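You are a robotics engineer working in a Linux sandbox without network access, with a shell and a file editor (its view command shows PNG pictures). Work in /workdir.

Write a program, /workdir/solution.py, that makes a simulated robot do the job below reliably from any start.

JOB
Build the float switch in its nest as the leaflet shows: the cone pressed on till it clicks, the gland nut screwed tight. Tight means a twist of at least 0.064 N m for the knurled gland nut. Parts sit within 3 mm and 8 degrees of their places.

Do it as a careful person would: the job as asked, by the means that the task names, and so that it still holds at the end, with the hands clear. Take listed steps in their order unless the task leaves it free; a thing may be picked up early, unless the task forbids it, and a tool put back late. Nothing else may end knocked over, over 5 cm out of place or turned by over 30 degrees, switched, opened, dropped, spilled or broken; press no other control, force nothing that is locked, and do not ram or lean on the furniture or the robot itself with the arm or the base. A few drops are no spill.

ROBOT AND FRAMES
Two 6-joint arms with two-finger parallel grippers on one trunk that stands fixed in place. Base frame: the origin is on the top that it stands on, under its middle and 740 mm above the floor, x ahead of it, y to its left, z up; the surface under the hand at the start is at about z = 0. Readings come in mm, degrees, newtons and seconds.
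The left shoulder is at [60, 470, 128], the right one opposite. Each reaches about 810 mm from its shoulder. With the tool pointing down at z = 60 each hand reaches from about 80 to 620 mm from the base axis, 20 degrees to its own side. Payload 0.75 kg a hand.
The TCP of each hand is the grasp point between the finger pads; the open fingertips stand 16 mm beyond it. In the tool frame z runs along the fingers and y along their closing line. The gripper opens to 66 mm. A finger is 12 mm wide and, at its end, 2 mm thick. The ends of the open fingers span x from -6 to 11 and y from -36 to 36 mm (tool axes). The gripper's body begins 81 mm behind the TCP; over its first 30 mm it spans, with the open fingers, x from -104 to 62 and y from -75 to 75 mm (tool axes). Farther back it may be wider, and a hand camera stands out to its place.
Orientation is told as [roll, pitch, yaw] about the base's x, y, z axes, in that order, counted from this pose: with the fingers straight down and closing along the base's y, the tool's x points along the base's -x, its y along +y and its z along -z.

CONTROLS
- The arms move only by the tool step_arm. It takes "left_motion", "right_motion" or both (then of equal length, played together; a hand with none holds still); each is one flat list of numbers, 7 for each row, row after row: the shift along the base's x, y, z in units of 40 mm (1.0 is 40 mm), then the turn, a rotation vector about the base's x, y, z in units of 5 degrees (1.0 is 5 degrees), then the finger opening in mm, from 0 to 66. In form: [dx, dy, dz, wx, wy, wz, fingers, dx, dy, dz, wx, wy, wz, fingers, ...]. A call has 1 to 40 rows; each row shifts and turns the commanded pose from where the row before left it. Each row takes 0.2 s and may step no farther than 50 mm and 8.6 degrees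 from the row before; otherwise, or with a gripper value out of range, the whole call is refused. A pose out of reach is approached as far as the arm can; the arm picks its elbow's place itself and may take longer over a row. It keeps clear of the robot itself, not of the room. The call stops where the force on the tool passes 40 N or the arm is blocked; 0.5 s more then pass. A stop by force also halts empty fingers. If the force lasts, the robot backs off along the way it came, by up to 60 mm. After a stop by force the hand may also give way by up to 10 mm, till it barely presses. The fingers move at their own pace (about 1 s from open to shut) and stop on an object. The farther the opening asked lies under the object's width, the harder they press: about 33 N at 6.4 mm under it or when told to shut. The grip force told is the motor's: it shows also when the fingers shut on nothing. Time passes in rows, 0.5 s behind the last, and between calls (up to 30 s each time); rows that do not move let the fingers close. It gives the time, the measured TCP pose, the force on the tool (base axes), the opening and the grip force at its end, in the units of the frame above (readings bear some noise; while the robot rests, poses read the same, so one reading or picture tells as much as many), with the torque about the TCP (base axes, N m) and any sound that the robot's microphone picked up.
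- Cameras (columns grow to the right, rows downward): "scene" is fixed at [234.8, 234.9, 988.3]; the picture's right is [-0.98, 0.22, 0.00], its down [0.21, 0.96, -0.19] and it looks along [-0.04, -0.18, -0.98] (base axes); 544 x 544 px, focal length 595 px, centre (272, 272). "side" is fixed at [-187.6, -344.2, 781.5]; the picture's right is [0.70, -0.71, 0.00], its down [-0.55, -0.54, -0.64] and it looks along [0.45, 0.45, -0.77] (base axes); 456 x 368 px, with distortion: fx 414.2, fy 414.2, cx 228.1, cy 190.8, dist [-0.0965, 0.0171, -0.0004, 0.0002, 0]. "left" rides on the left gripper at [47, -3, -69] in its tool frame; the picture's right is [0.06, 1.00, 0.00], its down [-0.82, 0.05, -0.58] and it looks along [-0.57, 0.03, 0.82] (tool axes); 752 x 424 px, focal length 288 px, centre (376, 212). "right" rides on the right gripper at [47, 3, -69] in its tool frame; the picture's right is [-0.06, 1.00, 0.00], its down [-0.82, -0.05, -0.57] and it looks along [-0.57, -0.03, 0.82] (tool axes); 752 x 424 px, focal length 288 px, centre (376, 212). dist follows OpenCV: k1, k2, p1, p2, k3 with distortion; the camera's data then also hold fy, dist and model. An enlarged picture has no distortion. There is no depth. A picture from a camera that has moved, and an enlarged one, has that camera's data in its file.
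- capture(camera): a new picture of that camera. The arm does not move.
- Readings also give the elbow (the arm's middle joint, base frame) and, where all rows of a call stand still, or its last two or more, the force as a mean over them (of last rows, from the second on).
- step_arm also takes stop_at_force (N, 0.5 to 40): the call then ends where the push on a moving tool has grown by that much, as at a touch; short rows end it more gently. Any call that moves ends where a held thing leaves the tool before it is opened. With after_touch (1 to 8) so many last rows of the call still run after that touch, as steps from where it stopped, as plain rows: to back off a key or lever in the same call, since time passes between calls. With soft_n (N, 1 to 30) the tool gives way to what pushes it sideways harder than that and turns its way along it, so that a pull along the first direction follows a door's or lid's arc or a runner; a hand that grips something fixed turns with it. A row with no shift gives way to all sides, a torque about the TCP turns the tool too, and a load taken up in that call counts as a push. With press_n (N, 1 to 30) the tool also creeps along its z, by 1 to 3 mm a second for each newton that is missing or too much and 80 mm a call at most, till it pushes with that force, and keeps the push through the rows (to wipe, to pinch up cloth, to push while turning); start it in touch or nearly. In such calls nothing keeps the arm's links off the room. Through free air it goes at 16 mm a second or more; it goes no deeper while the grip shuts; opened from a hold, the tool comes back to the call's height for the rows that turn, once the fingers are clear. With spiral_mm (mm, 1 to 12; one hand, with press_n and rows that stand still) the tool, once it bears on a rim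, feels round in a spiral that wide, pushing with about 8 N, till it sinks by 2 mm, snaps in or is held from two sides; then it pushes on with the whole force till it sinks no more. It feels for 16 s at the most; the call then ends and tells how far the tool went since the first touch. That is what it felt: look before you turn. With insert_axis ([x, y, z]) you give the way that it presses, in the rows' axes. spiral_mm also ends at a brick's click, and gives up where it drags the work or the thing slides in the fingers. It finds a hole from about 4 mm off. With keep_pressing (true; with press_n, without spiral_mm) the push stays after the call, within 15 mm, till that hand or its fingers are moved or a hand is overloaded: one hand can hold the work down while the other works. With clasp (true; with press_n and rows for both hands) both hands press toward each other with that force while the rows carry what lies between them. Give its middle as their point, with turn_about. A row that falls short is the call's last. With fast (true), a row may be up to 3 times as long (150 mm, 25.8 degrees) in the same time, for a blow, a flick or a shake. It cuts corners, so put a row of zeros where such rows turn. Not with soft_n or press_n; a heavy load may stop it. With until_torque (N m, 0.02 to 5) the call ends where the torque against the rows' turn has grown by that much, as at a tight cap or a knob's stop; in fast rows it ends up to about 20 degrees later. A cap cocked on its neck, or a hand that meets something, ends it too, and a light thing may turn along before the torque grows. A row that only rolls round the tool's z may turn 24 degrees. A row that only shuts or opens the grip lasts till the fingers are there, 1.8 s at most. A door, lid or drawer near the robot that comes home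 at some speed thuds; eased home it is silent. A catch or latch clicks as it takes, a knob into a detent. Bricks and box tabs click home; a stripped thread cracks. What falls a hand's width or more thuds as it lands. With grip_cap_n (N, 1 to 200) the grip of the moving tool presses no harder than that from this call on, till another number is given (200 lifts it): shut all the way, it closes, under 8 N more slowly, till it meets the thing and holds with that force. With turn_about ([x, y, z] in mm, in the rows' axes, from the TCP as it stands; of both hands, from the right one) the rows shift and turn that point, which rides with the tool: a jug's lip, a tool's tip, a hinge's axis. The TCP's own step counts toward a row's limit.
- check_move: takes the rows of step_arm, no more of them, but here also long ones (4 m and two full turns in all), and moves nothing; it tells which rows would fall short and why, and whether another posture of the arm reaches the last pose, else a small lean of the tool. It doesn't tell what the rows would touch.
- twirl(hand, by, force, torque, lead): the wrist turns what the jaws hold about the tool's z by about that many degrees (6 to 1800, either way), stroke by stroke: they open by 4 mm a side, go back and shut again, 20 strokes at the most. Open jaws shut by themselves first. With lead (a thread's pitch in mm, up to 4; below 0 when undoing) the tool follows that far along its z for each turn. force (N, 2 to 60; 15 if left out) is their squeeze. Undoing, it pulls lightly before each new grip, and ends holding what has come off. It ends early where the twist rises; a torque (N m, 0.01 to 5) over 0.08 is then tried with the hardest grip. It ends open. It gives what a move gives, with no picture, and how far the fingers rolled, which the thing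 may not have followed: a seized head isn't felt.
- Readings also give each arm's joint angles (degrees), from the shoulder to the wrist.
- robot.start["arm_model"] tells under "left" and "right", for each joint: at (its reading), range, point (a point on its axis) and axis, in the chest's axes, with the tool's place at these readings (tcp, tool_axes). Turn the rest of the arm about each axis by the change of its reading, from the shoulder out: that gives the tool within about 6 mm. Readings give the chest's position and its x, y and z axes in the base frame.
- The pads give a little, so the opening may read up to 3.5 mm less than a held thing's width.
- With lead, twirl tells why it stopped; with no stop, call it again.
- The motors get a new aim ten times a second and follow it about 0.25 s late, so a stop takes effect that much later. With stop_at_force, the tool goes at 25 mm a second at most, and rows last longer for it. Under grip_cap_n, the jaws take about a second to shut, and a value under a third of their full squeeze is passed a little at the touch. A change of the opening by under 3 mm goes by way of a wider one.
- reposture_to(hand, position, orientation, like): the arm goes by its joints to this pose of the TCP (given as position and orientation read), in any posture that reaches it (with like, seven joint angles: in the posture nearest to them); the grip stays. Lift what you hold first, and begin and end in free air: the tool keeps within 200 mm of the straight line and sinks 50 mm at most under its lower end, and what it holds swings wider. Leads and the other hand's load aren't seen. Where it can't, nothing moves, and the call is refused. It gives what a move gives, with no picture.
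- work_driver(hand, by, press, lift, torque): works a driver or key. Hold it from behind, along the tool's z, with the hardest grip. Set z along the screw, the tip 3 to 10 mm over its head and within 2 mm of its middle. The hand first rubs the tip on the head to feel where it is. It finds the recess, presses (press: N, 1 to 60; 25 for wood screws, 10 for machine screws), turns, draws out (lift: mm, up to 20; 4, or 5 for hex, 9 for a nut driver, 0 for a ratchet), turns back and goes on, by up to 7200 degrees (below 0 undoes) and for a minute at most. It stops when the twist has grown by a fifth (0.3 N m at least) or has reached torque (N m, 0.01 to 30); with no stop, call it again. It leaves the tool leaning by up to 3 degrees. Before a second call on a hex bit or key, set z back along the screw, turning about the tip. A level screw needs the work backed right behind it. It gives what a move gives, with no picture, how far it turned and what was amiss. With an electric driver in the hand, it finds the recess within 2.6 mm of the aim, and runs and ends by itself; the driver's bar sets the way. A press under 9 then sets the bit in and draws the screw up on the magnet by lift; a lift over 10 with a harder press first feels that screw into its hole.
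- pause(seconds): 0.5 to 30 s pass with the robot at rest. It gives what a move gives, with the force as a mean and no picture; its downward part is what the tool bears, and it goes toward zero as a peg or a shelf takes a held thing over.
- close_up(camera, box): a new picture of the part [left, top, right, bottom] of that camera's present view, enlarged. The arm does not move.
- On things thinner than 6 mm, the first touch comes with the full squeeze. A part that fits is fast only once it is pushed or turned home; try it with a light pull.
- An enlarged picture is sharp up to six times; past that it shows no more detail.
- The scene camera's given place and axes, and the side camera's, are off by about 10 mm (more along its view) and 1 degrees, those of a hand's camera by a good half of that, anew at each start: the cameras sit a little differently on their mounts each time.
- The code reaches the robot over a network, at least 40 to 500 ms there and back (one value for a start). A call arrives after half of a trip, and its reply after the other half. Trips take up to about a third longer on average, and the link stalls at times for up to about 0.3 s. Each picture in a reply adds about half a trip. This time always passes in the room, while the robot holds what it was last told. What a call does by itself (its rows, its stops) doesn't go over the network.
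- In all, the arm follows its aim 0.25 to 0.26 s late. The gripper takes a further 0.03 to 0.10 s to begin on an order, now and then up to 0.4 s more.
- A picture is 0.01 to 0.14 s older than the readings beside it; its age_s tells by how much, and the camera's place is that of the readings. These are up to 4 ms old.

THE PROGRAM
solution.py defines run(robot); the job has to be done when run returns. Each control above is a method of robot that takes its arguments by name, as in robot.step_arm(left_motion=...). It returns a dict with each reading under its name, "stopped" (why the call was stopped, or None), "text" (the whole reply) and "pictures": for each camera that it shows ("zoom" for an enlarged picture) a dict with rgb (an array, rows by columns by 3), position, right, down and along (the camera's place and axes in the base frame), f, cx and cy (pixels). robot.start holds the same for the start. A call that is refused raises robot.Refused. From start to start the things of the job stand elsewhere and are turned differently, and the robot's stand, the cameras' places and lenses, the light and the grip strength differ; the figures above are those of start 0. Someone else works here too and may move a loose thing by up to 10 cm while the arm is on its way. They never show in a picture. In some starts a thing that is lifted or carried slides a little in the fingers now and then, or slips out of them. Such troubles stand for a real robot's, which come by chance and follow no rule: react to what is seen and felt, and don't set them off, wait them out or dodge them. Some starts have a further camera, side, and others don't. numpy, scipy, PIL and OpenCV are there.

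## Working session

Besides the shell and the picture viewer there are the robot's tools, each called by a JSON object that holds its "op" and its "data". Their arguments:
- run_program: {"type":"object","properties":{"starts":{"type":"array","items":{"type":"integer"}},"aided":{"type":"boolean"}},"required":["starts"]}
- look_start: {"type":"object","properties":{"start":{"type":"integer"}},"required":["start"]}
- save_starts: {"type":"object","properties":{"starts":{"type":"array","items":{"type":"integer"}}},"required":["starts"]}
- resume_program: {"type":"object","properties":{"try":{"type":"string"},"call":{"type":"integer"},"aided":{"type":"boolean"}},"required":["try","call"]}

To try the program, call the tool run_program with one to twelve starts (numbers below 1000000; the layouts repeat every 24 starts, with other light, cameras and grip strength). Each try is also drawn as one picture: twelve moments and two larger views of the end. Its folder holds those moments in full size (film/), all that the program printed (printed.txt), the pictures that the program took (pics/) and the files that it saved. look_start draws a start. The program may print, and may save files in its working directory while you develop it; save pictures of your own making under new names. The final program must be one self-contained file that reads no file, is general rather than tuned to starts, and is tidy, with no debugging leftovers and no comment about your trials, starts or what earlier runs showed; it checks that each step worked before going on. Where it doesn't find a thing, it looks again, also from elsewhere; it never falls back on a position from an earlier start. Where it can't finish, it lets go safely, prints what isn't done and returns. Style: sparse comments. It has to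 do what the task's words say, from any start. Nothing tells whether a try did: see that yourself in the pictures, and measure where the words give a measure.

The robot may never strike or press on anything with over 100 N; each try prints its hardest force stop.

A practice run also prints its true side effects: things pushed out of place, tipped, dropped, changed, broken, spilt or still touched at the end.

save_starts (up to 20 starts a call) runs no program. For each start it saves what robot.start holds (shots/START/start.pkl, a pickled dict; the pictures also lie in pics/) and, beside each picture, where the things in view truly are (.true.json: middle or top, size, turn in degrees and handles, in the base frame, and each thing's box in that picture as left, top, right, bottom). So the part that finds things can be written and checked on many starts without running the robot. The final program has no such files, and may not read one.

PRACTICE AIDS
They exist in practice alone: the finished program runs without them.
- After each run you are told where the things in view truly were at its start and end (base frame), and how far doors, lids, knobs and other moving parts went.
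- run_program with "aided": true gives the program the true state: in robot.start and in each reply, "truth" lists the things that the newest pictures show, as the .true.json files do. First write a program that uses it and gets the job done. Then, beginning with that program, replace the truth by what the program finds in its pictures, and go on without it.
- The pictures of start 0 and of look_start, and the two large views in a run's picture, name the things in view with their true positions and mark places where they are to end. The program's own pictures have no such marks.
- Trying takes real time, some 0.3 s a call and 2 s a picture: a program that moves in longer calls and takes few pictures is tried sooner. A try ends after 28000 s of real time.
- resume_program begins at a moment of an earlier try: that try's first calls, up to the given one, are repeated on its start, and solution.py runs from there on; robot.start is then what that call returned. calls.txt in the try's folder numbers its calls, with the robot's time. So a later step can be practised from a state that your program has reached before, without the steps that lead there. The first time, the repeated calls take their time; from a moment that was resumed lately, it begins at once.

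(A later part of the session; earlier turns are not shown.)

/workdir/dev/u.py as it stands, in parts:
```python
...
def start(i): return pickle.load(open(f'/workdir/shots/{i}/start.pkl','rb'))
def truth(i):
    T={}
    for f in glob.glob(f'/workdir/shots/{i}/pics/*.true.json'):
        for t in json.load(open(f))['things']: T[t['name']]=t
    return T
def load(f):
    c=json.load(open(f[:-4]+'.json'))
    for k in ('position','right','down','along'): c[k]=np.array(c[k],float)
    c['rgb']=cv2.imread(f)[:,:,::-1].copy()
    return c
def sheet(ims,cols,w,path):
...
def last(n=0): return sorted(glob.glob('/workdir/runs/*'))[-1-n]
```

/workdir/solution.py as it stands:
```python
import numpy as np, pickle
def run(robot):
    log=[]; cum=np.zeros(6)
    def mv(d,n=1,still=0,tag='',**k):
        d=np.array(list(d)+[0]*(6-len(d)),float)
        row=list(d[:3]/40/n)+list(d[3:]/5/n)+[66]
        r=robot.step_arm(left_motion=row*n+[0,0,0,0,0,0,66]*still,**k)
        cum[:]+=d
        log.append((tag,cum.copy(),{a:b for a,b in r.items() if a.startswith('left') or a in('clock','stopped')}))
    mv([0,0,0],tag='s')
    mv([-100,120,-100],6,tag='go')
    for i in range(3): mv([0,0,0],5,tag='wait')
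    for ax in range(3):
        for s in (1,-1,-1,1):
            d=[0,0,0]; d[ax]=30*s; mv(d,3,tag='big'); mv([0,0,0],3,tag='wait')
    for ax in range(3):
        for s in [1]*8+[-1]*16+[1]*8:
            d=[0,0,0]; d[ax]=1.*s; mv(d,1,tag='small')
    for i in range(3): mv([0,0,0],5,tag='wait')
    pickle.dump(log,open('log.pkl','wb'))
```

```bash
cd /workdir; cat > dev/kin.py <<'E'
import numpy as np
from scipy.spatial.transform import Rotation as Rot
DOWN=np.diag([-1.,1,-1])
def rpy(o): return Rot.from_euler('xyz',o,degrees=True).as_matrix()@DOWN
class K:
    def __init__(s,m,chest=(0,0,128)):
        idx=[0,1,3,4,5,6]
        s.at=np.radians(np.array(m['at'])[idx]); s.pt=np.array(m['point'])[idx]+chest; s.ax=np.array(m['axis'])[idx]; s.ax/=np.linalg.norm(s.ax,axis=1)[:,None]
        s.tcp=np.array(m['tcp'])+chest; s.R=np.array(m['tool_axes']).T
        u,_,v=np.linalg.svd(s.R); s.R=u@v
    def fk(s,q):
        R=np.eye(3); t=np.zeros(3); P=[];A=[]
        for i in range(6):
            P.append(R@s.pt[i]+t); A.append(R@s.ax[i])
            Ri=Rot.from_rotvec(s.ax[i]*(q[i]-s.at[i])).as_matrix()
            t=t+R@(s.pt[i]-Ri@s.pt[i]); R=R@Ri
        p=R@s.tcp+t; P=np.array(P);A=np.array(A)
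        return p,R@s.R,np.vstack([np.cross(A,p-P).T,A.T])
    def ik(s,p,R,q):
        q=q.copy()
        for _ in range(30):
            p0,R0,J=s.fk(q); e=np.r_[p-p0,Rot.from_matrix(R@R0.T).as_rotvec()]
            dq=np.linalg.solve(J,e); q+=dq*min(1,.3/max(1e-9,abs(dq).max()))
            if abs(dq).max()<1e-7:break
        return q
E
python3 - <<'E'
import sys; sys.path.insert(0,'dev')
from u import *; from kin import *
np.set_printoptions(precision=2,suppress=True,linewidth=200,floatmode='fixed',sign=' ')
log=pickle.load(open(last()+'/log.pkl','rb')); s=start(0); k=K(s['arm_model']['left'])
p0=np.array(s['left_position']); R0=rpy(s['left_orientation'])
for n,(tag,cum,r) in enumerate(log):
    if n>61 and n<93: continue
    q=np.radians(np.array(r['left_joint angles'])[[0,1,3,4,5,6]])
    p,R,J=k.fk(q); pm=np.array(r['left_position'])
    qm=k.ik(pm,rpy(r['left_orientation']),q); qc=k.ik(p0+cum[:3],R0,q)
    tau=J.T@np.r_[np.array(r['left_force'])/1000,r['left_moment']]
    print(tag[:3],cum[:3].astype(int),pm-p0-cum[:3],np.degrees(qc-qm),tau[:3])
E
```

```text
s [ 0  0  0] [ 0.00  0.00  0.10] [-0.00 -0.01  0.04 -0.00 -0.03 -0.00] [-0.06  0.14  0.18]
go [-100  120 -100] [ 0.00 -1.00  4.40] [-0.13 -0.20  1.10  0.06 -1.34 -0.05] [-0.16  0.07 -2.84]
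wai [-100  120 -100] [-1.10  0.30  4.10] [-0.16  0.09  0.70  0.06 -1.24 -0.08] [-0.10  0.05 -2.63]
wai [-100  120 -100] [-1.30  0.40  4.00] [-0.18  0.12  0.65  0.06 -1.21 -0.10] [-0.05  0.02 -2.50]
wai [-100  120 -100] [-1.40  0.40  4.00] [-0.20  0.13  0.64  0.06 -1.21 -0.11] [-0.27  0.18 -1.83]
big [ -70  120 -100] [-5.40  3.20  6.50] [-0.37  1.70 -0.75 -0.02 -0.45 -0.36] [ 0.27  0.66  3.18]
wai [ -70  120 -100] [-4.60  2.70  6.60] [-0.31  1.55 -0.55 -0.02 -0.50 -0.31] [ 0.06  0.65  2.85]
big [-100  120 -100] [ 0.00  1.00  2.50] [ 0.06  0.00  0.49  0.07 -0.94  0.14] [-0.14 -0.09 -2.81]
wai [-100  120 -100] [-0.50  1.30  2.40] [ 0.02  0.09  0.37  0.07 -0.90  0.10] [-0.21 -0.25 -3.01]
big [-130  120 -100] [-0.40  0.80  2.50] [-0.06  0.05  0.44  0.12 -0.89  0.01] [-0.16 -0.22 -2.94]
wai [-130  120 -100] [-0.70  0.90  2.20] [-0.07  0.13  0.29  0.07 -0.73  0.01] [-0.41  0.04 -2.49]
big [-100  120 -100] [-3.90  3.90  7.00] [-0.22  1.85 -0.71  0.08 -0.36 -0.25] [ 0.37  0.53  2.78]
wai [-100  120 -100] [-2.90  3.90  7.20] [-0.08  1.75 -0.56  0.08 -0.41 -0.10] [ 0.16  0.40  2.60]
big [-100  150 -100] [-1.70  1.60  1.70] [-0.09  0.29  0.03  0.03 -0.67  0.01] [ 0.07  0.09 -2.64]
wai [-100  150 -100] [-1.70  2.10  1.60] [-0.03  0.35 -0.06  0.02 -0.65 -0.03] [ 0.07 -0.09 -2.79]
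big [-100  120 -100] [-0.80  5.40  6.80] [ 0.41  1.79 -0.69  0.02 -0.25  0.51] [-0.15  0.55  2.91]
wai [-100  120 -100] [-1.30  5.10  6.90] [ 0.31  1.81 -0.68  0.02 -0.26  0.40] [-0.13  0.42  2.59]
big [-100   90 -100] [-1.80  4.90  6.90] [ 0.14  1.81 -0.84  0.06 -0.11  0.22] [-0.09  0.60  2.97]
wai [-100   90 -100] [-1.70  4.20  6.90] [ 0.09  1.69 -0.70  0.06 -0.14  0.18] [-0.21  0.11  2.35]
big [-100  120 -100] [-1.30  0.90  2.30] [-0.13  0.11  0.33  0.06 -0.88 -0.15] [ 0.06 -0.30 -3.06]
wai [-100  120 -100] [-1.40  1.30  2.10] [-0.11  0.17  0.22  0.06 -0.83 -0.12] [ 0.15 -0.49 -3.12]
big [-100  120  -70] [-1.80  3.00 -3.10] [ 0.03  0.07 -0.69  0.01 -0.10  0.04] [-0.25  1.61  1.22]
wai [-100  120  -70] [-1.60  2.80 -2.30] [-0.01  0.08 -0.55  0.09 -0.20 -0.02] [-0.51  1.47  1.15]
big [-100  120 -100] [-1.50  2.70  8.00] [ 0.01  1.47 -0.08  0.08 -0.61 -0.02] [ 0.05 -0.73 -1.16]
wai [-100  120 -100] [-1.60  2.60  7.50] [-0.02  1.44 -0.15  0.08 -0.51 -0.04] [-0.28 -0.80 -1.65]
big [-100  120 -130] [-1.00  1.60 11.90] [-0.03  1.87  0.24  0.07 -0.97 -0.05] [ 0.13 -1.16 -1.19]
wai [-100  120 -130] [-1.20  2.00 11.30] [ 0.03  1.88  0.11 -0.02 -0.90  0.04] [-0.07 -1.31 -1.08]
big [-100  120 -100] [-2.10  3.00 -0.90] [-0.01  0.16 -0.37  0.01 -0.51 -0.01] [-0.13  1.78  1.31]
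wai [-100  120 -100] [-1.60  2.70 -0.40] [ 0.03  0.09 -0.19  0.01 -0.62  0.03] [-0.24  1.62  1.28]
sma [ -99  120 -100] [-2.30  2.00  0.70] [-0.12  0.26 -0.16 -0.02 -0.59 -0.11] [-0.08  1.68  1.58]
sma [ -98  120 -100] [-3.10  1.90  1.00] [-0.29  0.38 -0.24  0.06 -0.58 -0.30] [ 0.19  1.40  1.37]
sma [ -97  120 -100] [-2.90  2.70  1.20] [-0.18  0.49 -0.33  0.06 -0.60 -0.20] [ 0.13  0.99  0.36]
sma [ -96  120 -100] [-3.60  2.80  1.40] [-0.24  0.64 -0.46  0.00 -0.54 -0.24] [ 0.12  1.05  1.11]
sma [ -95  120 -100] [-3.30  3.70  1.70] [-0.10  0.75 -0.54  0.01 -0.58 -0.10] [ 0.25  1.27  1.86]
sma [ -94  120 -100] [-4.10  3.60  1.90] [-0.24  0.92 -0.69  0.03 -0.45 -0.25] [ 0.27  1.58  2.21]
sma [ -93  120 -100] [-3.90  2.60  3.40] [-0.29  0.97 -0.45 -0.00 -0.52 -0.29] [ 0.09  1.11  2.13]
sma [ -92  120 -100] [-4.40  2.80  3.40] [-0.34  1.06 -0.55 -0.00 -0.51 -0.24] [ 0.04  0.69  1.44]
sma [ -93  120 -100] [-3.10  2.80  3.60] [-0.17  1.02 -0.46  0.02 -0.42 -0.18] [ 0.01  0.86  2.13]
sma [ -94  120 -100] [-2.10  2.70  3.70] [-0.04  0.90 -0.31  0.02 -0.45 -0.05] [ 0.05  0.44  0.34]
sma [ -95  120 -100] [-1.50  2.40  3.80] [ 0.01  0.80 -0.17  0.03 -0.49  0.10] [-0.01  0.28 -0.39]
sma [ -96  120 -100] [-1.20  1.80  3.80] [-0.01  0.68 -0.03  0.03 -0.51  0.09] [-0.10 -0.11 -1.29]
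sma [ -97  120 -100] [-0.60  1.70  3.70] [ 0.07  0.60  0.04  0.03 -0.50  0.16] [-0.07  0.08 -1.80]
sma [ -98  120 -100] [-1.00  1.60  3.00] [ 0.01  0.50  0.02  0.00 -0.52  0.11] [-0.10  0.04 -2.38]
sma [ -99  120 -100] [-0.20  1.70  2.90] [ 0.14  0.43  0.08  0.00 -0.51  0.24] [-0.27 -0.25 -2.78]
sma [-100  120 -100] [-0.60  1.00  2.90] [-0.02  0.31  0.22  0.06 -0.61  0.06] [-0.39  0.11 -2.18]
sma [-101  120 -100] [ 0.20  1.00  2.80] [ 0.09  0.23  0.30  0.06 -0.60  0.17] [-0.21 -0.33 -2.46]
sma [-102  120 -100] [ 0.20  0.40  2.90] [ 0.03  0.14  0.41  0.06 -0.64  0.12] [-0.13 -0.04 -2.55]
sma [-103  120 -100] [ 0.60  1.00  2.30] [ 0.16  0.07  0.37  0.03 -0.67  0.26] [-0.09 -0.26 -3.03]
sma [-104  120 -100] [ 0.00  0.90  1.90] [ 0.07  0.10  0.27  0.03 -0.58  0.16] [-0.02 -0.04 -2.74]
sma [-105  120 -100] [-0.70  0.90  1.60] [-0.02  0.06  0.24  0.00 -0.67  0.09] [-0.40  0.23 -2.47]
sma [-106  120 -100] [-0.20  2.00  1.20] [ 0.13  0.10  0.11  0.06 -0.66  0.22] [ 0.06  0.14 -2.71]
sma [-107  120 -100] [ 0.00  1.60  1.80] [ 0.15  0.11  0.23  0.00 -0.70  0.25] [ 0.01 -0.17 -3.02]
sma [-108  120 -100] [-0.50  1.80  1.40] [ 0.07  0.12  0.14  0.06 -0.70  0.15] [-0.16  0.24 -2.68]
sma [-107  120 -100] [-1.70  2.10  1.20] [-0.08  0.27 -0.07  0.06 -0.64  0.01] [-0.14 -0.20 -3.18]
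sma [-106  120 -100] [-2.70  2.20  1.30] [-0.22  0.39 -0.19  0.05 -0.64 -0.13] [ 0.18  0.75  0.00]
sma [-105  120 -100] [-2.80  2.90  1.50] [-0.13  0.57 -0.36 -0.00 -0.57 -0.12] [ 0.28  0.54 -0.14]
sma [-104  120 -100] [-3.70  2.80  1.60] [-0.27  0.65 -0.43 -0.00 -0.58 -0.26] [ 0.38  0.82  0.59]
sma [-103  120 -100] [-4.10  2.90  1.90] [-0.31  0.73 -0.45 -0.00 -0.63 -0.31] [ 0.20  1.02  0.54]
sma [-102  120 -100] [-4.50  2.70  2.20] [-0.40  0.84 -0.53  0.02 -0.54 -0.41] [ 0.23  1.18  2.35]
sma [-101  120 -100] [-5.00  2.80  2.50] [-0.47  0.92 -0.56  0.02 -0.58 -0.47] [ 0.06  1.14  2.50]
sma [-100  120 -100] [-4.30  2.80  3.60] [-0.34  1.05 -0.49 -0.00 -0.56 -0.34] [ 0.21  1.23  2.80]
sma [-100  121 -100] [-3.70  1.40  4.40] [-0.41  0.91 -0.17  0.02 -0.61 -0.42] [ 0.26  0.00 -0.11]
sma [-100  120  -99] [-2.30  1.10  2.20] [-0.24  0.61 -0.26  0.02 -0.21 -0.24] [ 0.12 -0.05 -2.02]
sma [-100  120  -98] [-2.30  1.20  1.20] [-0.26  0.51 -0.35  0.08 -0.11 -0.28] [ 0.31  0.76 -0.10]
sma [-100  120  -97] [-2.30  1.90  0.20] [-0.18  0.48 -0.51  0.06 -0.05 -0.19] [ 0.13  0.82  0.82]
sma [-100  120  -96] [-2.40  2.10 -0.30] [-0.16  0.41 -0.53  0.03 -0.10 -0.16] [ 0.37  1.41  1.90]
sma [-100  120  -95] [-2.80  2.10 -0.50] [-0.20  0.35 -0.50  0.00 -0.21 -0.20] [ 0.11  1.25  1.46]
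sma [-100  120  -94] [-2.90  2.60 -0.10] [-0.15  0.37 -0.44 -0.02 -0.42 -0.14] [ 0.45  1.68  1.80]
sma [-100  120  -93] [-2.80  2.50 -0.80] [-0.14  0.31 -0.51 -0.02 -0.29 -0.13] [ 0.40  1.25  1.25]
sma [-100  120  -92] [-3.00  2.50 -1.70] [-0.17  0.28 -0.66 -0.03 -0.12 -0.16] [ 0.02  1.66  1.45]
sma [-100  120  -93] [-2.90  2.50 -0.40] [-0.16  0.34 -0.47 -0.03 -0.37 -0.15] [ 0.01  1.53  0.86]
sma [-100  120  -94] [-2.80  2.50  0.70] [-0.19  0.42 -0.34  0.06 -0.52 -0.20] [ 0.24  0.47 -0.39]
sma [-100  120  -95] [-2.80  2.40  1.80] [-0.20  0.46 -0.17  0.06 -0.73 -0.21] [ 0.03  0.35 -1.45]
sma [-100  120  -96] [-2.60  2.20  1.90] [-0.17  0.55 -0.26  0.03 -0.52 -0.18] [ 0.35 -0.38 -2.73]
sma [-100  120  -97] [-2.20  1.90  2.50] [-0.16  0.59 -0.18  0.06 -0.49 -0.18] [ 0.15 -0.19 -2.30]
sma [-100  120  -98] [-2.10  1.80  3.40] [-0.16  0.61 -0.02  0.06 -0.67 -0.17] [-0.01 -0.41 -2.25]
sma [-100  120  -99] [-1.90  1.60  4.00] [-0.13  0.73 -0.04  0.03 -0.55 -0.14] [ 0.28 -0.61 -2.41]
sma [-100  120 -100] [-1.90  1.50  5.00] [-0.14  0.77  0.11  0.03 -0.74 -0.15] [ 0.21 -0.23 -2.01]
sma [-100  120 -101] [-1.90  1.60  5.50] [-0.13  0.81  0.16  0.03 -0.84 -0.14] [ 0.15 -0.78 -2.67]
sma [-100  120 -102] [-1.90  1.90  5.40] [-0.12  0.95 -0.01  0.05 -0.66 -0.13] [ 0.10 -0.31 -1.65]
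sma [-100  120 -103] [-1.90  2.00  6.20] [-0.11  1.01  0.08  0.05 -0.81 -0.12] [ 0.25 -0.39 -1.78]
sma [-100  120 -104] [-1.80  2.20  6.20] [-0.07  1.03  0.05  0.05 -0.81 -0.09] [ 0.30 -0.45 -1.88]
sma [-100  120 -105] [-1.90  2.10  6.50] [-0.06  1.10  0.04 -0.01 -0.77 -0.06] [-0.06 -0.75 -2.27]
sma [-100  120 -106] [-1.90  2.30  7.20] [-0.04  1.17  0.10 -0.01 -0.90 -0.04] [ 0.17 -0.23 -1.47]
sma [-100  120 -107] [-1.60  1.80  7.80] [-0.03  1.24  0.14 -0.04 -0.79 -0.02] [ 0.00 -0.90 -1.84]
sma [-100  120 -108] [-1.60  2.00  8.40] [-0.01  1.31  0.18 -0.04 -0.90 -0.00] [ 0.26 -0.71 -1.34]
sma [-100  120 -107] [-1.70  2.00  7.30] [-0.06  1.20  0.08  0.02 -0.78 -0.07] [-0.12 -0.54 -1.54]
sma [-100  120 -106] [-1.70  2.10  6.20] [-0.05  1.15 -0.08  0.02 -0.57 -0.06] [-0.12 -0.27 -1.69]
sma [-100  120 -105] [-1.80  2.20  5.10] [-0.05  1.11 -0.26  0.02 -0.35 -0.06] [-0.05  0.20 -0.27]
sma [-100  120 -104] [-2.00  2.50  4.10] [-0.04  1.03 -0.37 -0.01 -0.31 -0.04] [-0.23  0.57  0.70]
sma [-100  120 -103] [-2.40  3.00  3.20] [-0.03  1.01 -0.52 -0.03 -0.27 -0.02] [ 0.22  0.98  1.59]
sma [-100  120 -102] [-2.70  3.50  2.40] [-0.04  0.93 -0.59 -0.00 -0.34 -0.04] [ 0.05  1.13  1.85]
sma [-100  120 -101] [-2.80  3.40  2.20] [-0.07  0.92 -0.61 -0.00 -0.30 -0.07] [-0.26  1.34  2.34]
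sma [-100  120 -100] [-2.70  3.30  1.60] [-0.06  0.86 -0.67 -0.00 -0.19 -0.06] [-0.07  0.79  1.61]
wai [-100  120 -100] [-2.40  3.20  1.90] [-0.03  0.83 -0.57 -0.00 -0.26 -0.03] [-0.13  0.64  0.58]
wai [-100  120 -100] [-2.40  3.00  2.20] [-0.10  0.85 -0.54  0.08 -0.26 -0.12] [-0.38  0.75  0.78]
wai [-100  120 -100] [-2.40  2.90  2.80] [-0.07  0.92 -0.50  0.03 -0.28 -0.08] [-0.09  0.52  0.42]
```

```bash
cd /workdir
cat > dev/x_base.py <<'E'
import math, pickle
import cv2
import numpy as np
from scipy.spatial.transform import Rotation
DOWN = np.diag([-1.0, 1.0, -1.0])
def turn(v): return cv2.Rodrigues(np.asarray(v, float))[0]
def unturn(R): return Rotation.from_matrix(R).as_rotvec()
def down(yaw): return turn([0,0,math.radians(yaw)])@DOWN
def rpy(R): return [float(v) for v in Rotation.from_matrix(R@DOWN.T).as_euler('xyz',degrees=True)]
class A:
    def __init__(s,robot,side):
        s.robot,s.side=robot,side; s.read(robot.start); s.grip=66
    def read(s,r):
        s.r=r; s.p=np.array(r[s.side+'_position']); s.R=Rotation.from_euler('xyz',r[s.side+'_orientation'],degrees=True).as_matrix()@DOWN
        s.gap=r[s.side+'_finger_gap']; s.F=np.array(r[s.side+'_force'])
        return r
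    def step(s,dp,dw=(0,0,0),grip=None,mm=35,still=0,**k):
        if grip is not None: s.grip=grip
        dp=np.array(dp,float); dw=np.degrees(dw)
        n=max(1,math.ceil(np.linalg.norm(dp)/mm),math.ceil(np.linalg.norm(dw)/8))
        rows=[*(dp/40/n),*(dw/5/n),s.grip]*n+[0,0,0,0,0,0,s.grip]*still
        r=s.read(s.robot.step_arm(**{s.side+'_motion':[float(v) for v in rows]},**k))
        if r['stopped']: print('STOP',r['stopped'])
        return r
    def go(s,p,R=None,it=1,**k):
        for _ in range(it):
            r=s.step(np.array(p)-s.p,unturn(R@s.R.T) if R is not None else (0,0,0),**k)
        return r
def zoom(robot,cam,c,P,rad):
    d=np.array(P)-c['position']; z=d@c['along']; u=c['cx']+c['f']*(d@c['right'])/z; v=c['cy']+c['f']*(d@c['down'])/z; h=rad*c['f']/z
    H,W=c['rgb'].shape[:2]
    box=[max(0,u-h),max(0,v-h),min(W,u+h),min(H,v+h)]
    try: return robot.close_up(camera=cam,box=[int(b) for b in box])
    except robot.Refused as e: print('refused',e)
E
cat > dev/e1.py <<'E'
def run(robot):
    T={t['name'].split()[-1]:np.array(t['centre']) for t in robot.start['truth']}
    L=A(robot,'left'); Rr=A(robot,'right'); sc=robot.start['pictures']['scene']
    Rr.go([330,-400,300],down(-30)); L.read(Rr.r)
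    for name,z,off in (('guide',40,0),('cone',56,0),('nut',20,0),('gasket',18,28),('carrier',24,0),('cup',52,24)):
        P=np.array([T[name][0],T[name][1]+off,z])
        L.go([L.p[0],L.p[1],200]); L.go(P+[0,0,150],down(0),grip=66 if not off else 36); L.go(P+[0,0,60],down(0),it=2)
        robot.capture(camera='left')
        L.go(P,down(0),it=3,mm=15); robot.capture(camera='left')
        L.step([0,0,0],grip=0,still=5); print(name,L.gap,L.p,L.r['text'][-200:])
        L.go(P+[0,0,150],down(0)); robot.capture(camera='left')
        Q=np.array([300,150,330.])
        for ang in (90,135,175):
            R=turn([0,0,math.radians(-50)])@turn([0,-math.radians(ang),0])@DOWN
            Q=np.array([330,150,300+(ang-90)*1.8])
            try: L.read(robot.reposture_to(hand='left',position=list(Q),orientation=rpy(R)))
            except robot.Refused as e: print(e); continue
            zoom(robot,'scene',sc,L.p+L.R[:,2]*(20 if name in('guide','cone','cup') else 8),60)
        L.read(robot.reposture_to(hand='left',position=list(P+[0,0,150]),orientation=[0,0,0]))
        L.go(P+[0,0,3],down(0),it=2,mm=20); L.step([0,0,0],grip=66 if not off else 36,still=4); L.step([0,0,100])
E
cat dev/x_base.py dev/e1.py > solution.py
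```

```text
(no output)
```

{"op": "run_program", "data": {"starts": [23], "aided": true}}

```text
start 23: the program ran to its end; ended at 160 s after 121 calls; force stops 0; side effects: none; picture: runs/007_start23/film.png
truly, at the start (base frame, mm): float cup middle [110.0, -56.0, 25.0], turned 130.0 degrees; ball guide middle [161.0, 285.0, 25.0], turned -83.0 degrees; steel ball middle [192.0, -115.0, 10.0], turned -170.0 degrees; microswitch carrier middle [281.0, 21.0, 13.0], turned 50.0 degrees; float gasket middle [118.0, 161.0, 4.0], turned 167.0 degrees; float cone middle [264.0, 357.0, 30.0], turned 177.0 degrees; knurled gland nut middle [218.0, 149.0, 11.0], turned 64.0 degrees; ball rest middle [200.0, -170.0, 6.0], turned 90.0 degrees
truly, at the end (base frame, mm): float cup middle [109.0, -44.0, 25.0], turned 129.0 degrees; ball guide middle [162.0, 290.0, 25.0], turned -83.0 degrees; steel ball middle [192.0, -115.0, 10.0], turned -170.0 degrees; microswitch carrier middle [279.0, 30.0, 13.0], turned 49.0 degrees; float gasket middle [118.0, 170.0, 4.0], turned 170.0 degrees; float cone middle [266.0, 357.0, 30.0], turned 176.0 degrees; knurled gland nut middle [216.0, 155.0, 11.0], turned 63.0 degrees; ball rest middle [200.0, -170.0, 6.0], turned 90.0 degrees; leaflet middle [-164.0, 54.0, 133.0], turned 91.0 degrees
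guide 26.2 [159.9 285.9  37.8] ht_elbow: [50.1, -472.2, 434.0]
left joints allow a turn about the tool's z of: [230.0, -110.0]
chest position: [0.0, 0.0, 128.0]
chest axes: [[1.0, 0.0, 0.0], [0.0, 1.0, 0.0001], [0.0, -0.0001, 1.0]]
it found no way there; nothing moved
it found no way there; nothing moved
it found no way there; nothing moved
cone 30.6 [263.6 357.3  57. ] w: [49.2, -472.9, 434.0]
left joints allow a turn about the tool's z of: [200.0, -140.0]
chest position: [0.0, 0.0, 128.0]
chest axes: [[1.0, 0.0, 0.0002], [0.0, 1.0, 0.0003], [-0.0002, -0.0003, 1.0]]
it found no way there; nothing moved
it found no way there; nothing moved
it found no way there; nothing moved
nut 23.5 [218.3 149.8  18.3] .4]
right_elbow: [48.0, -472.9, 433.9]
left joints allow a turn about the tool's z of: [240.0, -110.0]
chest position: [0.0, 0.0, 128.0]
chest axes: [[1.0, 0.0, 0.0], [0.0, 1.0, 0.0], [0.0, 0.0, 1.0]]
it found no way there; nothing moved
it found no way there; nothing moved
it found no way there; nothing moved
gasket 2.2 [117.6 190.7  15. ] 4.4]
right_elbow: [46.9, -473.0, 434.0]
left joints allow a turn about the tool's z of: [250.0, -90.0]
chest position: [0.0, 0.0, 128.0]
chest axes: [[1.0, 0.0, 0.0], [0.0, 1.0, 0.0], [0.0, 0.0, 1.0]]
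it found no way there; nothing moved
it found no way there; nothing moved
it found no way there; nothing moved
carrier 36.2 [280.3  21.8  21.3] .4]
right_elbow: [46.9, -473.0, 434.0]
left joints allow a turn about the tool's z of: [240.0, -110.0]
chest position: [0.0, 0.0, 128.0]
chest axes: [[1.0, 0.0, 0.0], [0.0, 1.0, 0.0], [0.0, 0.0, 1.0]]
it found no way there; nothing moved
it found no way there; nothing moved
it found no way there; nothing moved
cup 2.9 [109.6 -32.2  50.3] 4.4]
right_elbow: [46.9, -473.0, 434.0]
left joints allow a turn about the tool's z of: [260.0, -90.0]
chest position: [0.0, 0.0, 128.0]
chest axes: [[1.0, 0.0, 0.0], [0.0, 1.0, 0.0], [0.0, 0.0, 1.0]]
it found no way there; nothing moved
it found no way there; nothing moved
it found no way there; nothing moved
```

```bash
cd /workdir; python3 - <<'E'
import sys; sys.path.insert(0,'dev')
from u import *
fs=sorted(glob.glob(last()+'/pics/*left.png'))[1:]
sheet([cv2.imread(f) for f in fs],3,560,'pics/a.png')
E
```

```text
(no output)
```

View /workdir/pics/a.png

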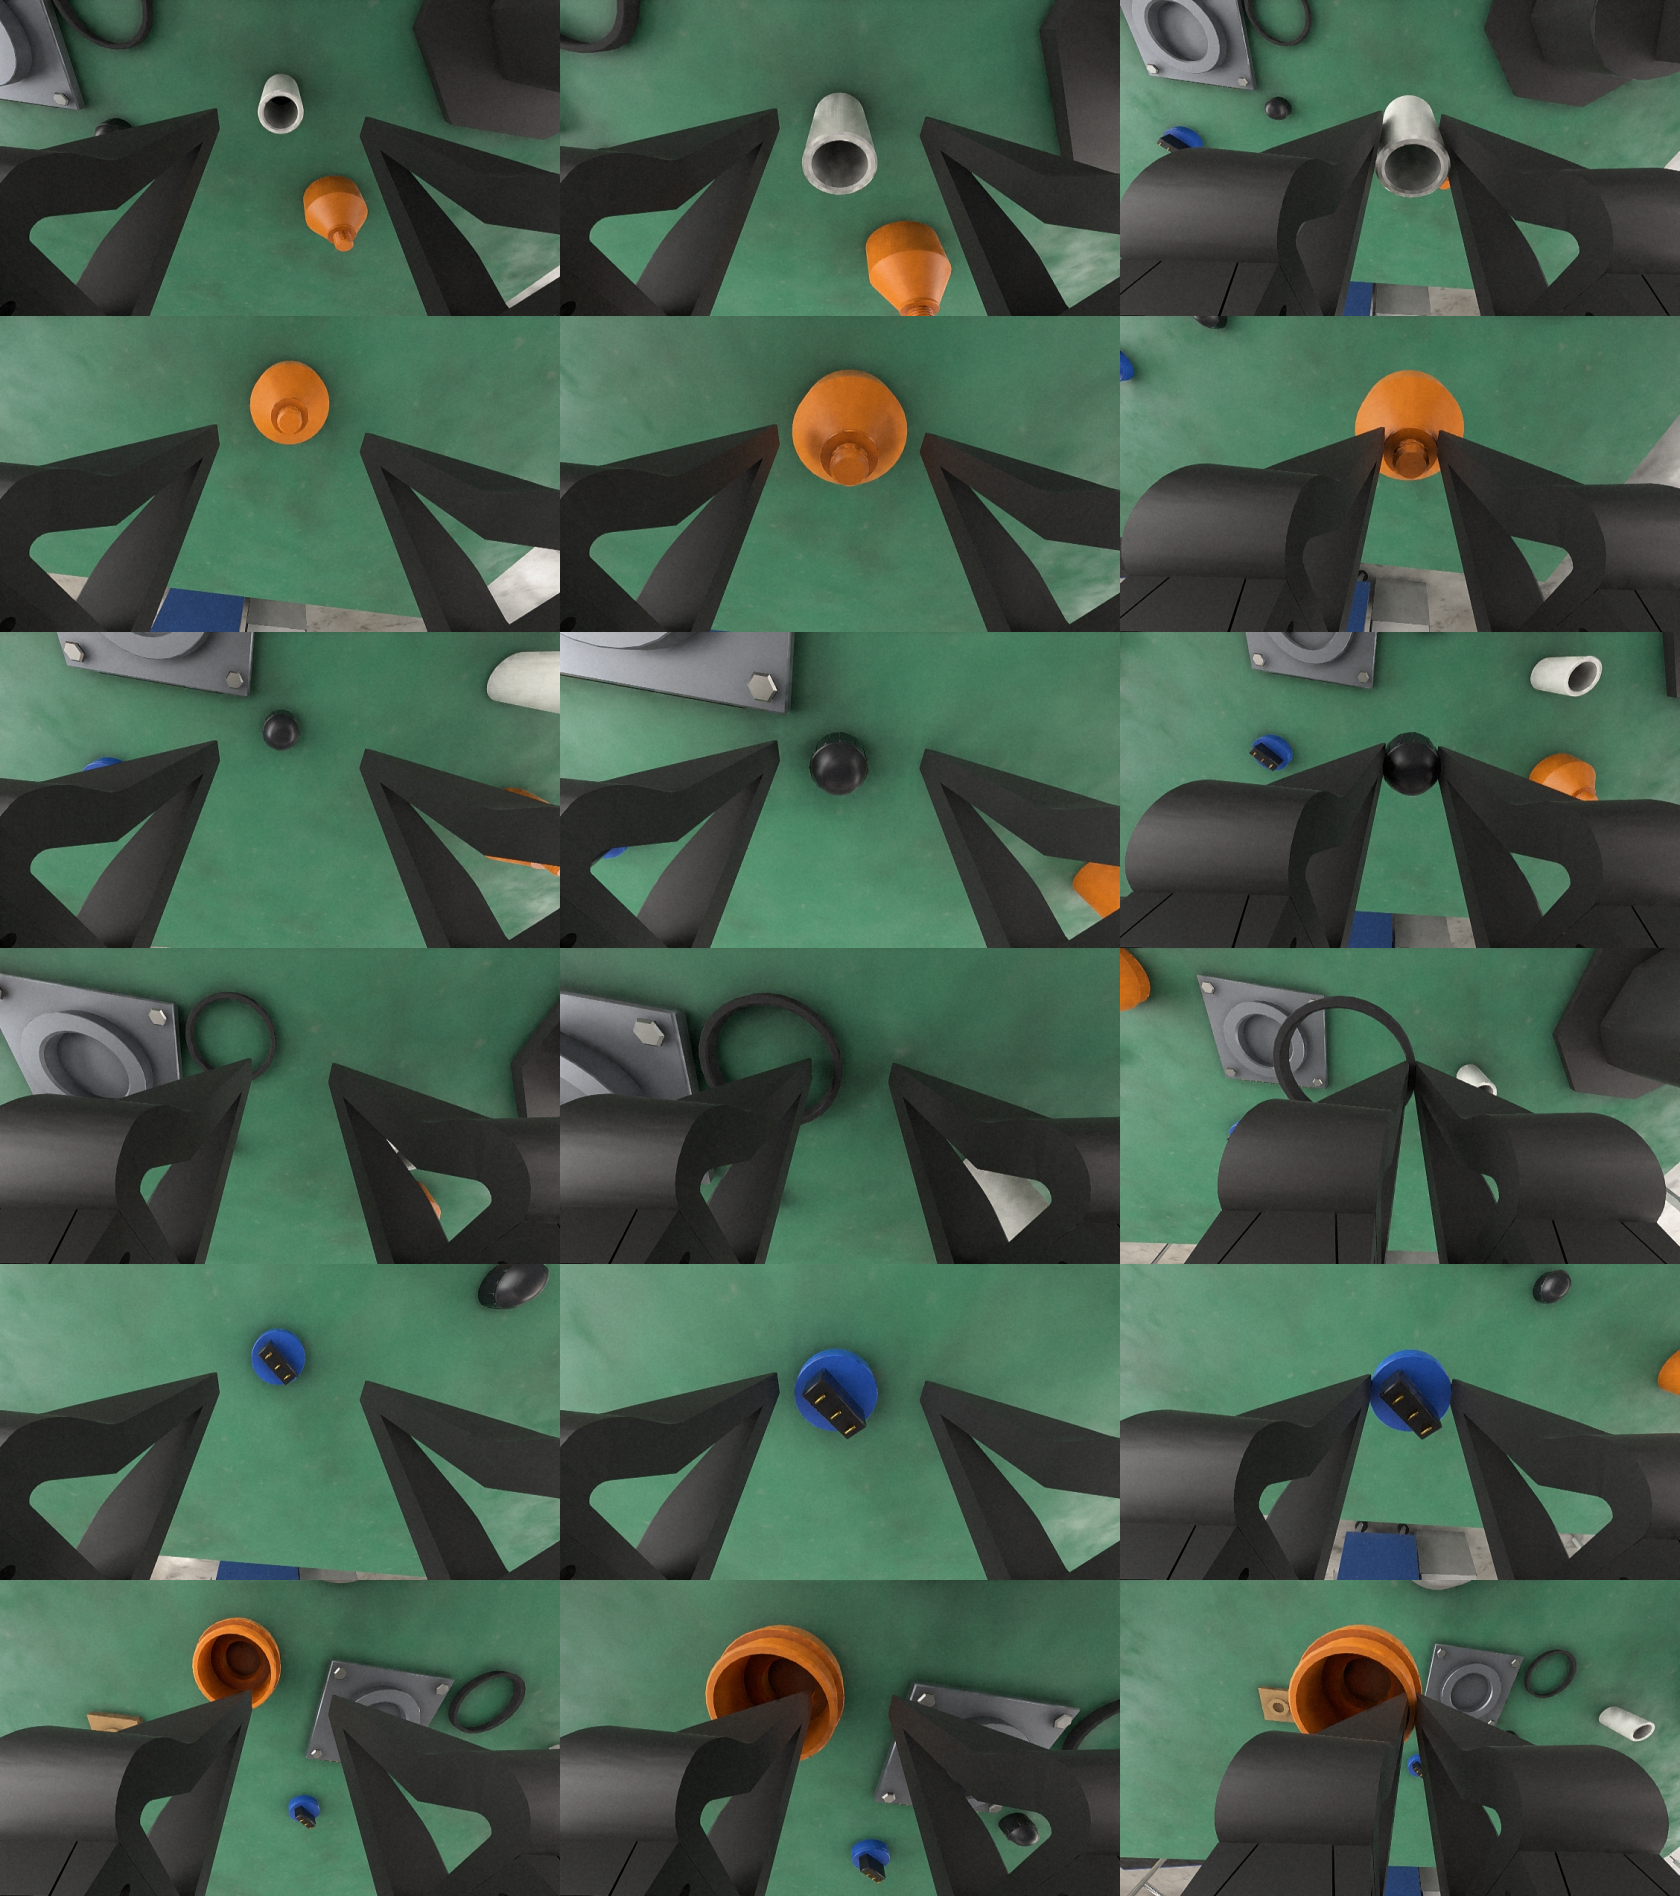

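```bash
cd /workdir; cat > dev/e1.py <<'E'
def run(robot):
    T={t['name'].split()[-1]:np.array(t['centre']) for t in robot.start['truth']}
    L=A(robot,'left'); Rr=A(robot,'right'); sc=robot.start['pictures']['scene']
    Rr.go([330,-400,300],down(-30)); L.read(Rr.r)
    for name,z,off in (('guide',50,0),('cone',66,0),('nut',26,0),('gasket',18,28),('carrier',24,0),('cup',56,24)):
        P=np.array([T[name][0],T[name][1]+off,z])
        L.go([L.p[0],L.p[1],200]); L.go(P+[0,0,150],down(0),grip=66 if not off else 36); L.go(P+[0,0,60],down(0),it=2)
        L.go(P,down(0),it=3,mm=15)
        L.step([0,0,0],grip=0,still=5); print(name,L.gap,L.p)
        L.go(P+[0,0,150],down(0)); L.go([300,150,250],down(-53))
        for ang in (75,130,170):
            R=turn([0,0,math.radians(-53)])@turn([0,-math.radians(ang),0])@DOWN
            Q=np.array([250,218,430.])+200*R[:,2]
            L.go(Q,R,still=2)
            zoom(robot,'scene',sc,L.p+L.R[:,2]*(32 if name in('guide','cone','cup') else 14)+L.R[:,1]*(-off),48 if name in('cup','cone','gasket') else 38)
        L.go([300,150,250],down(-53)); L.go(P+[0,0,150],down(0))
        L.go(P+[0,0,3],down(0),it=2,mm=20); L.step([0,0,0],grip=66 if not off else 36,still=4); L.step([0,0,100])
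E
cat dev/x_base.py dev/e1.py > solution.py
```

```text
(no output)
```

{"op": "run_program", "data": {"starts": [23], "aided": true}}

```text
start 23: the program ran to its end; ended at 259 s after 133 calls; force stops 0; side effects: none; picture: runs/008_start23/film.png
truly, at the start (base frame, mm): float cup middle [110.0, -56.0, 25.0], turned 130.0 degrees; ball guide middle [161.0, 285.0, 25.0], turned -83.0 degrees; steel ball middle [192.0, -115.0, 10.0], turned -170.0 degrees; microswitch carrier middle [281.0, 21.0, 13.0], turned 50.0 degrees; float gasket middle [118.0, 161.0, 4.0], turned 167.0 degrees; float cone middle [264.0, 357.0, 30.0], turned 177.0 degrees; knurled gland nut middle [218.0, 149.0, 11.0], turned 64.0 degrees; ball rest middle [200.0, -170.0, 6.0], turned 90.0 degrees
truly, at the end (base frame, mm): float cup middle [107.0, -49.0, 25.0], turned 130.0 degrees; ball guide middle [162.0, 290.0, 25.0], turned -81.0 degrees; steel ball middle [192.0, -115.0, 10.0], turned -170.0 degrees; microswitch carrier middle [280.0, 27.0, 13.0], turned 49.0 degrees; float gasket middle [115.0, 169.0, 4.0], turned 169.0 degrees; float cone middle [262.0, 357.0, 30.0], turned 176.0 degrees; knurled gland nut middle [217.0, 154.0, 11.0], turned 65.0 degrees; ball rest middle [200.0, -170.0, 6.0], turned 90.0 degrees; leaflet middle [-164.0, 54.0, 133.0], turned 91.0 degrees
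guide 26.3 [160.  286.2  48. ]
cone 13.7 [263.8 356.6  65.1]
nut 23.4 [218.  149.9  24.5]
gasket 2.2 [117.6 189.6  16.3]
carrier 37.0 [280.2  21.5  18.8]
cup 2.8 [110.  -33.4  56. ]
```

```bash
cd /workdir; python3 - <<'E'
import sys; sys.path.insert(0,'dev')
from u import *
fs=sorted(glob.glob(last()+'/pics/*zoom.png'))
ims=[cv2.imread(f) for f in fs]
ims=[ims[3*i+k] for k in range(3) for i in range(6)]
sheet(ims,6,330,'pics/a.png')
E
```

```text
(no output)
```

View /workdir/pics/a.png

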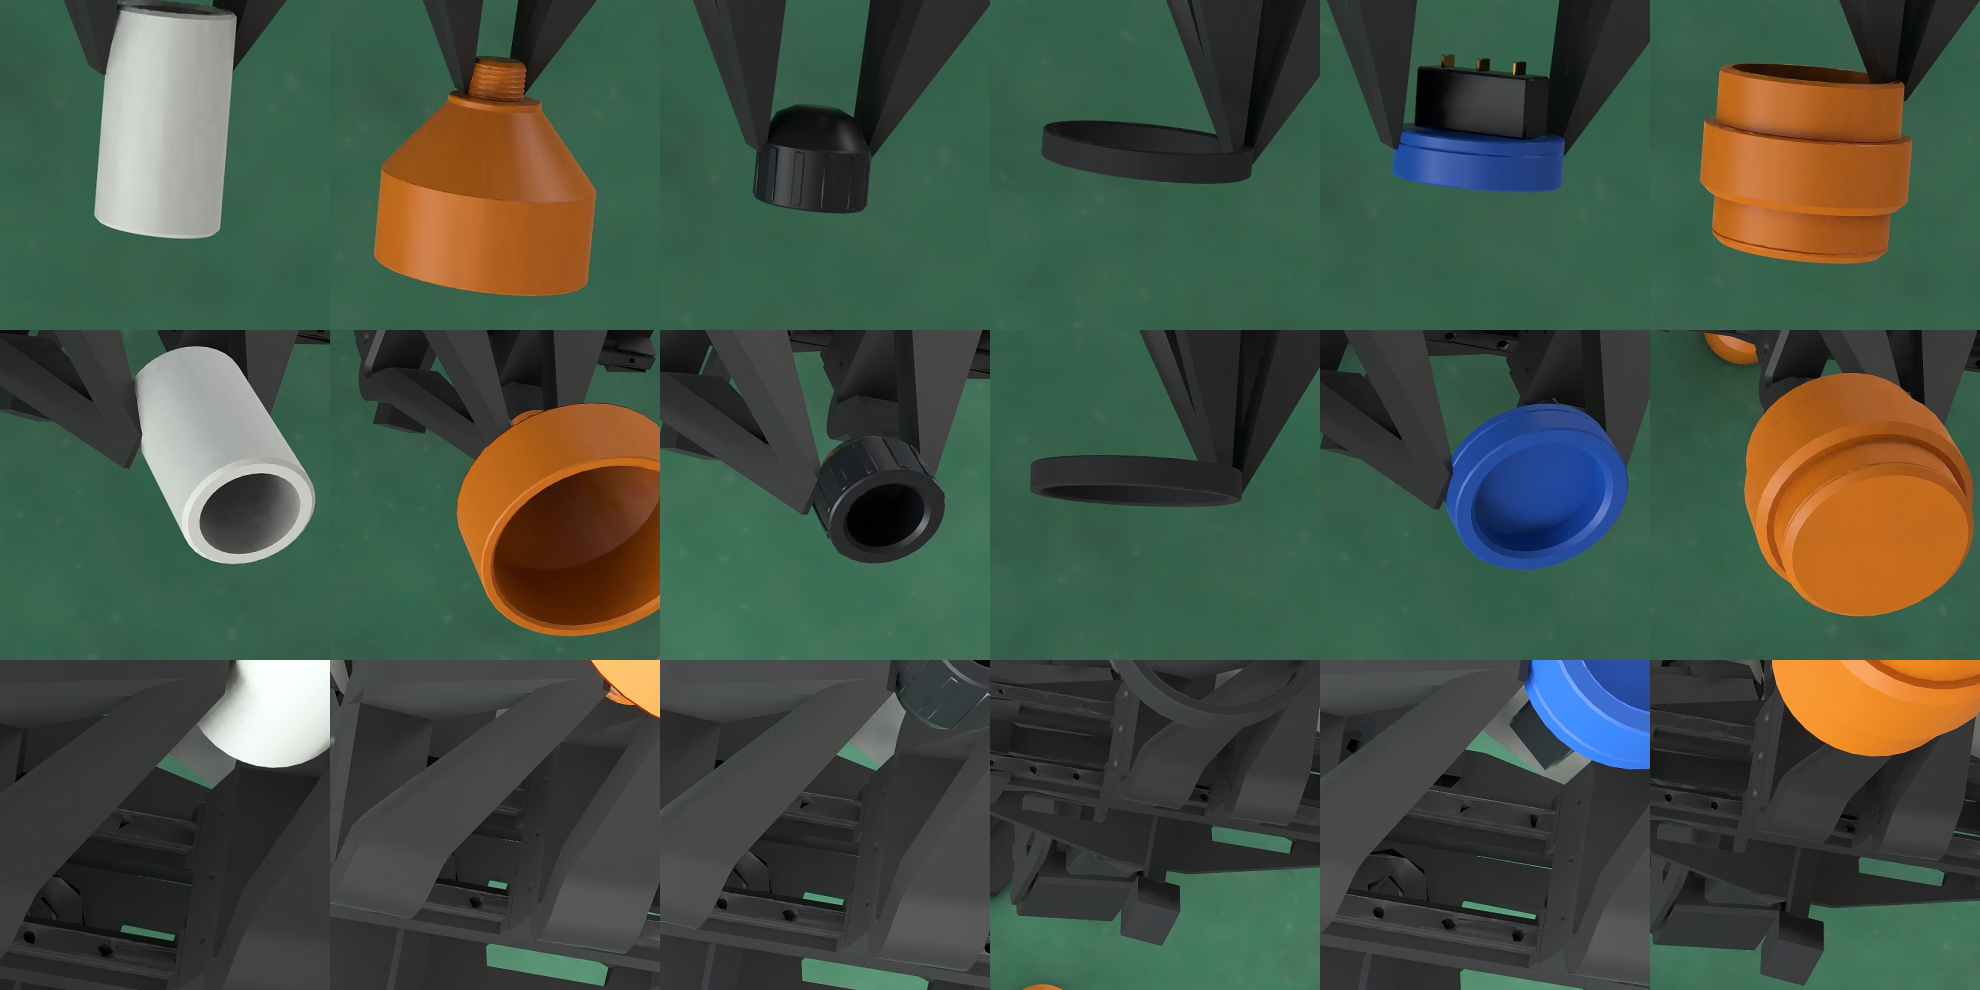

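```bash
cd /workdir; python3 - <<'E'
import sys; sys.path.insert(0,'dev')
from u import *
for i in range(24):
    s=start(i); print(i,[(k,p['rgb'].shape[:2],round(p['f']),p['cx'],p['cy'],'dist' in p) for k,p in s['pictures'].items() if k in('scene','left')], s['left_position'],s['right_position']) if i%4==0 else None
print({(k,p['rgb'].shape,'dist' in p, p['f'] if k in('left','right') else 0) for i in range(24) for k,p in start(i)['pictures'].items()})
c=start(23)['pictures']['scene']; cv2.imwrite('pics/a.png',c['rgb'][:,:,::-1])
E
cat > dev/e2.py <<'E'
def run(robot):
    T={t['name'].split()[-1]:np.array(t['centre']) for t in robot.start['truth']}
    L=A(robot,'left'); Rr=A(robot,'right'); sc=robot.start['pictures']['scene']
    log=[]
    def snap(a,tag,box=None):
        r=robot.capture(camera=a.side) if box is None else robot.close_up(camera=a.side,box=box)
        log.append((tag,a.side,{k:v for k,v in a.r.items() if k.startswith(a.side)},list(r['pictures'].values())[0]))
    N=np.array([135,70,0.])
    rng=np.random.default_rng(0)
    Rr.go([330,-300,120],down(0)); L.read(Rr.r); L.go([330,200,120],down(0)); Rr.read(L.r)
    for a in (L,Rr):
        for g in (66,44,22,0):
            a.step([0,0,0],grip=g,still=5); snap(a,'finger'); 
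            if g in(66,22): snap(a,'fingerz',[226,90,526,259])
        a.step([0,0,0],grip=66,still=3)
    for a,o in ((L,Rr),(Rr,L)):
        a.read(o.r)
        for k in range(16):
            yaw=rng.uniform(-70,70)+(-30 if a is L else 30); z=rng.uniform(90,200 if a is L else 130)
            R=turn(np.radians([*rng.uniform(-10,10,2),0]))@down(yaw)
            p=N+[0,0,z]+R[:,0]*[1,1,0]*rng.uniform(20,60)+[*rng.uniform(-20,20,2),0]
            p[0]=max(p[0],100)
            a.go(p,R,still=2); snap(a,'nest')
        a.go([330,300 if a is L else -300,220],down(0))
    pickle.dump(log,open('log.pkl','wb'))
E
cat dev/x_base.py dev/e2.py > solution.py
```

```text
0 [('scene', (544, 544), 595, 272.0, 272.0, False), ('left', (424, 752), 288, 376.0, 212.0, False)] [346.5, 78.1, 245.3] [349.9, -228.5, 215.3]
4 [('scene', (544, 544), 508, 272.0, 272.0, False), ('left', (424, 752), 288, 376.0, 212.0, False)] [378.5, 178.3, 214.3] [325.4, -138.2, 214.1]
8 [('scene', (544, 544), 645, 272.0, 272.0, False), ('left', (424, 752), 288, 376.0, 212.0, False)] [396.0, 469.7, 204.3] [332.6, -450.5, 310.3]
12 [('scene', (544, 544), 524, 272.0, 272.0, False), ('left', (424, 752), 288, 376.0, 212.0, False)] [290.1, -4.2, 211.8] [373.7, -418.5, 298.0]
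16 [('scene', (544, 544), 742, 272.0, 272.0, False), ('left', (424, 752), 288, 376.0, 212.0, False)] [337.6, 433.0, 339.9] [395.9, -471.0, 204.7]
20 [('scene', (544, 544), 484, 272.0, 272.0, False), ('left', (424, 752), 288, 376.0, 212.0, False)] [412.0, 429.8, 281.0] [290.8, 2.7, 222.7]
{('right', (424, 752, 3), False, 288.1), ('scene', (544, 544, 3), False, 0), ('left', (424, 752, 3), False, 288.1), ('side', (368, 456, 3), True, 0)}
```

{"op": "run_program", "data": {"starts": [23], "aided": true}}

```text
start 23: the program ran to its end; ended at 149 s after 90 calls; force stops 0; side effects: none; picture: runs/009_start23/film.png
truly, at the start (base frame, mm): float cup middle [110.0, -56.0, 25.0], turned 130.0 degrees; ball guide middle [161.0, 285.0, 25.0], turned -83.0 degrees; steel ball middle [192.0, -115.0, 10.0], turned -170.0 degrees; microswitch carrier middle [281.0, 21.0, 13.0], turned 50.0 degrees; float gasket middle [118.0, 161.0, 4.0], turned 167.0 degrees; float cone middle [264.0, 357.0, 30.0], turned 177.0 degrees; knurled gland nut middle [218.0, 149.0, 11.0], turned 64.0 degrees; ball rest middle [200.0, -170.0, 6.0], turned 90.0 degrees
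truly, at the end (base frame, mm): float cup middle [110.0, -56.0, 25.0], turned 130.0 degrees; ball guide middle [161.0, 285.0, 25.0], turned -83.0 degrees; steel ball middle [192.0, -115.0, 10.0], turned -170.0 degrees; microswitch carrier middle [281.0, 21.0, 13.0], turned 50.0 degrees; float gasket middle [118.0, 161.0, 4.0], turned 167.0 degrees; float cone middle [264.0, 357.0, 30.0], turned 177.0 degrees; knurled gland nut middle [218.0, 149.0, 11.0], turned 64.0 degrees; ball rest middle [200.0, -170.0, 6.0], turned 90.0 degrees
```

```bash
cd /workdir; python3 - <<'E'
import sys; sys.path.insert(0,'dev')
from u import *
log=pickle.load(open(last()+'/log.pkl','rb'))
print([(t,s,r[s+'_finger_gap'],p['rgb'].shape,p['f']) for t,s,r,p in log[:6]])
sheet([log[i][3]['rgb'][:,:,::-1] for i in (0,1,3,4)],2,752,'pics/a.png')
E
```

```text
[('finger', 'left', 66.0, (424, 752, 3), 288.1), ('fingerz', 'left', 66.0, (424, 752, 3), 722.3), ('finger', 'left', 44.0, (424, 752, 3), 288.1), ('finger', 'left', 22.0, (424, 752, 3), 288.1), ('fingerz', 'left', 22.0, (424, 752, 3), 722.3), ('finger', 'left', 0.0, (424, 752, 3), 288.1)]
```

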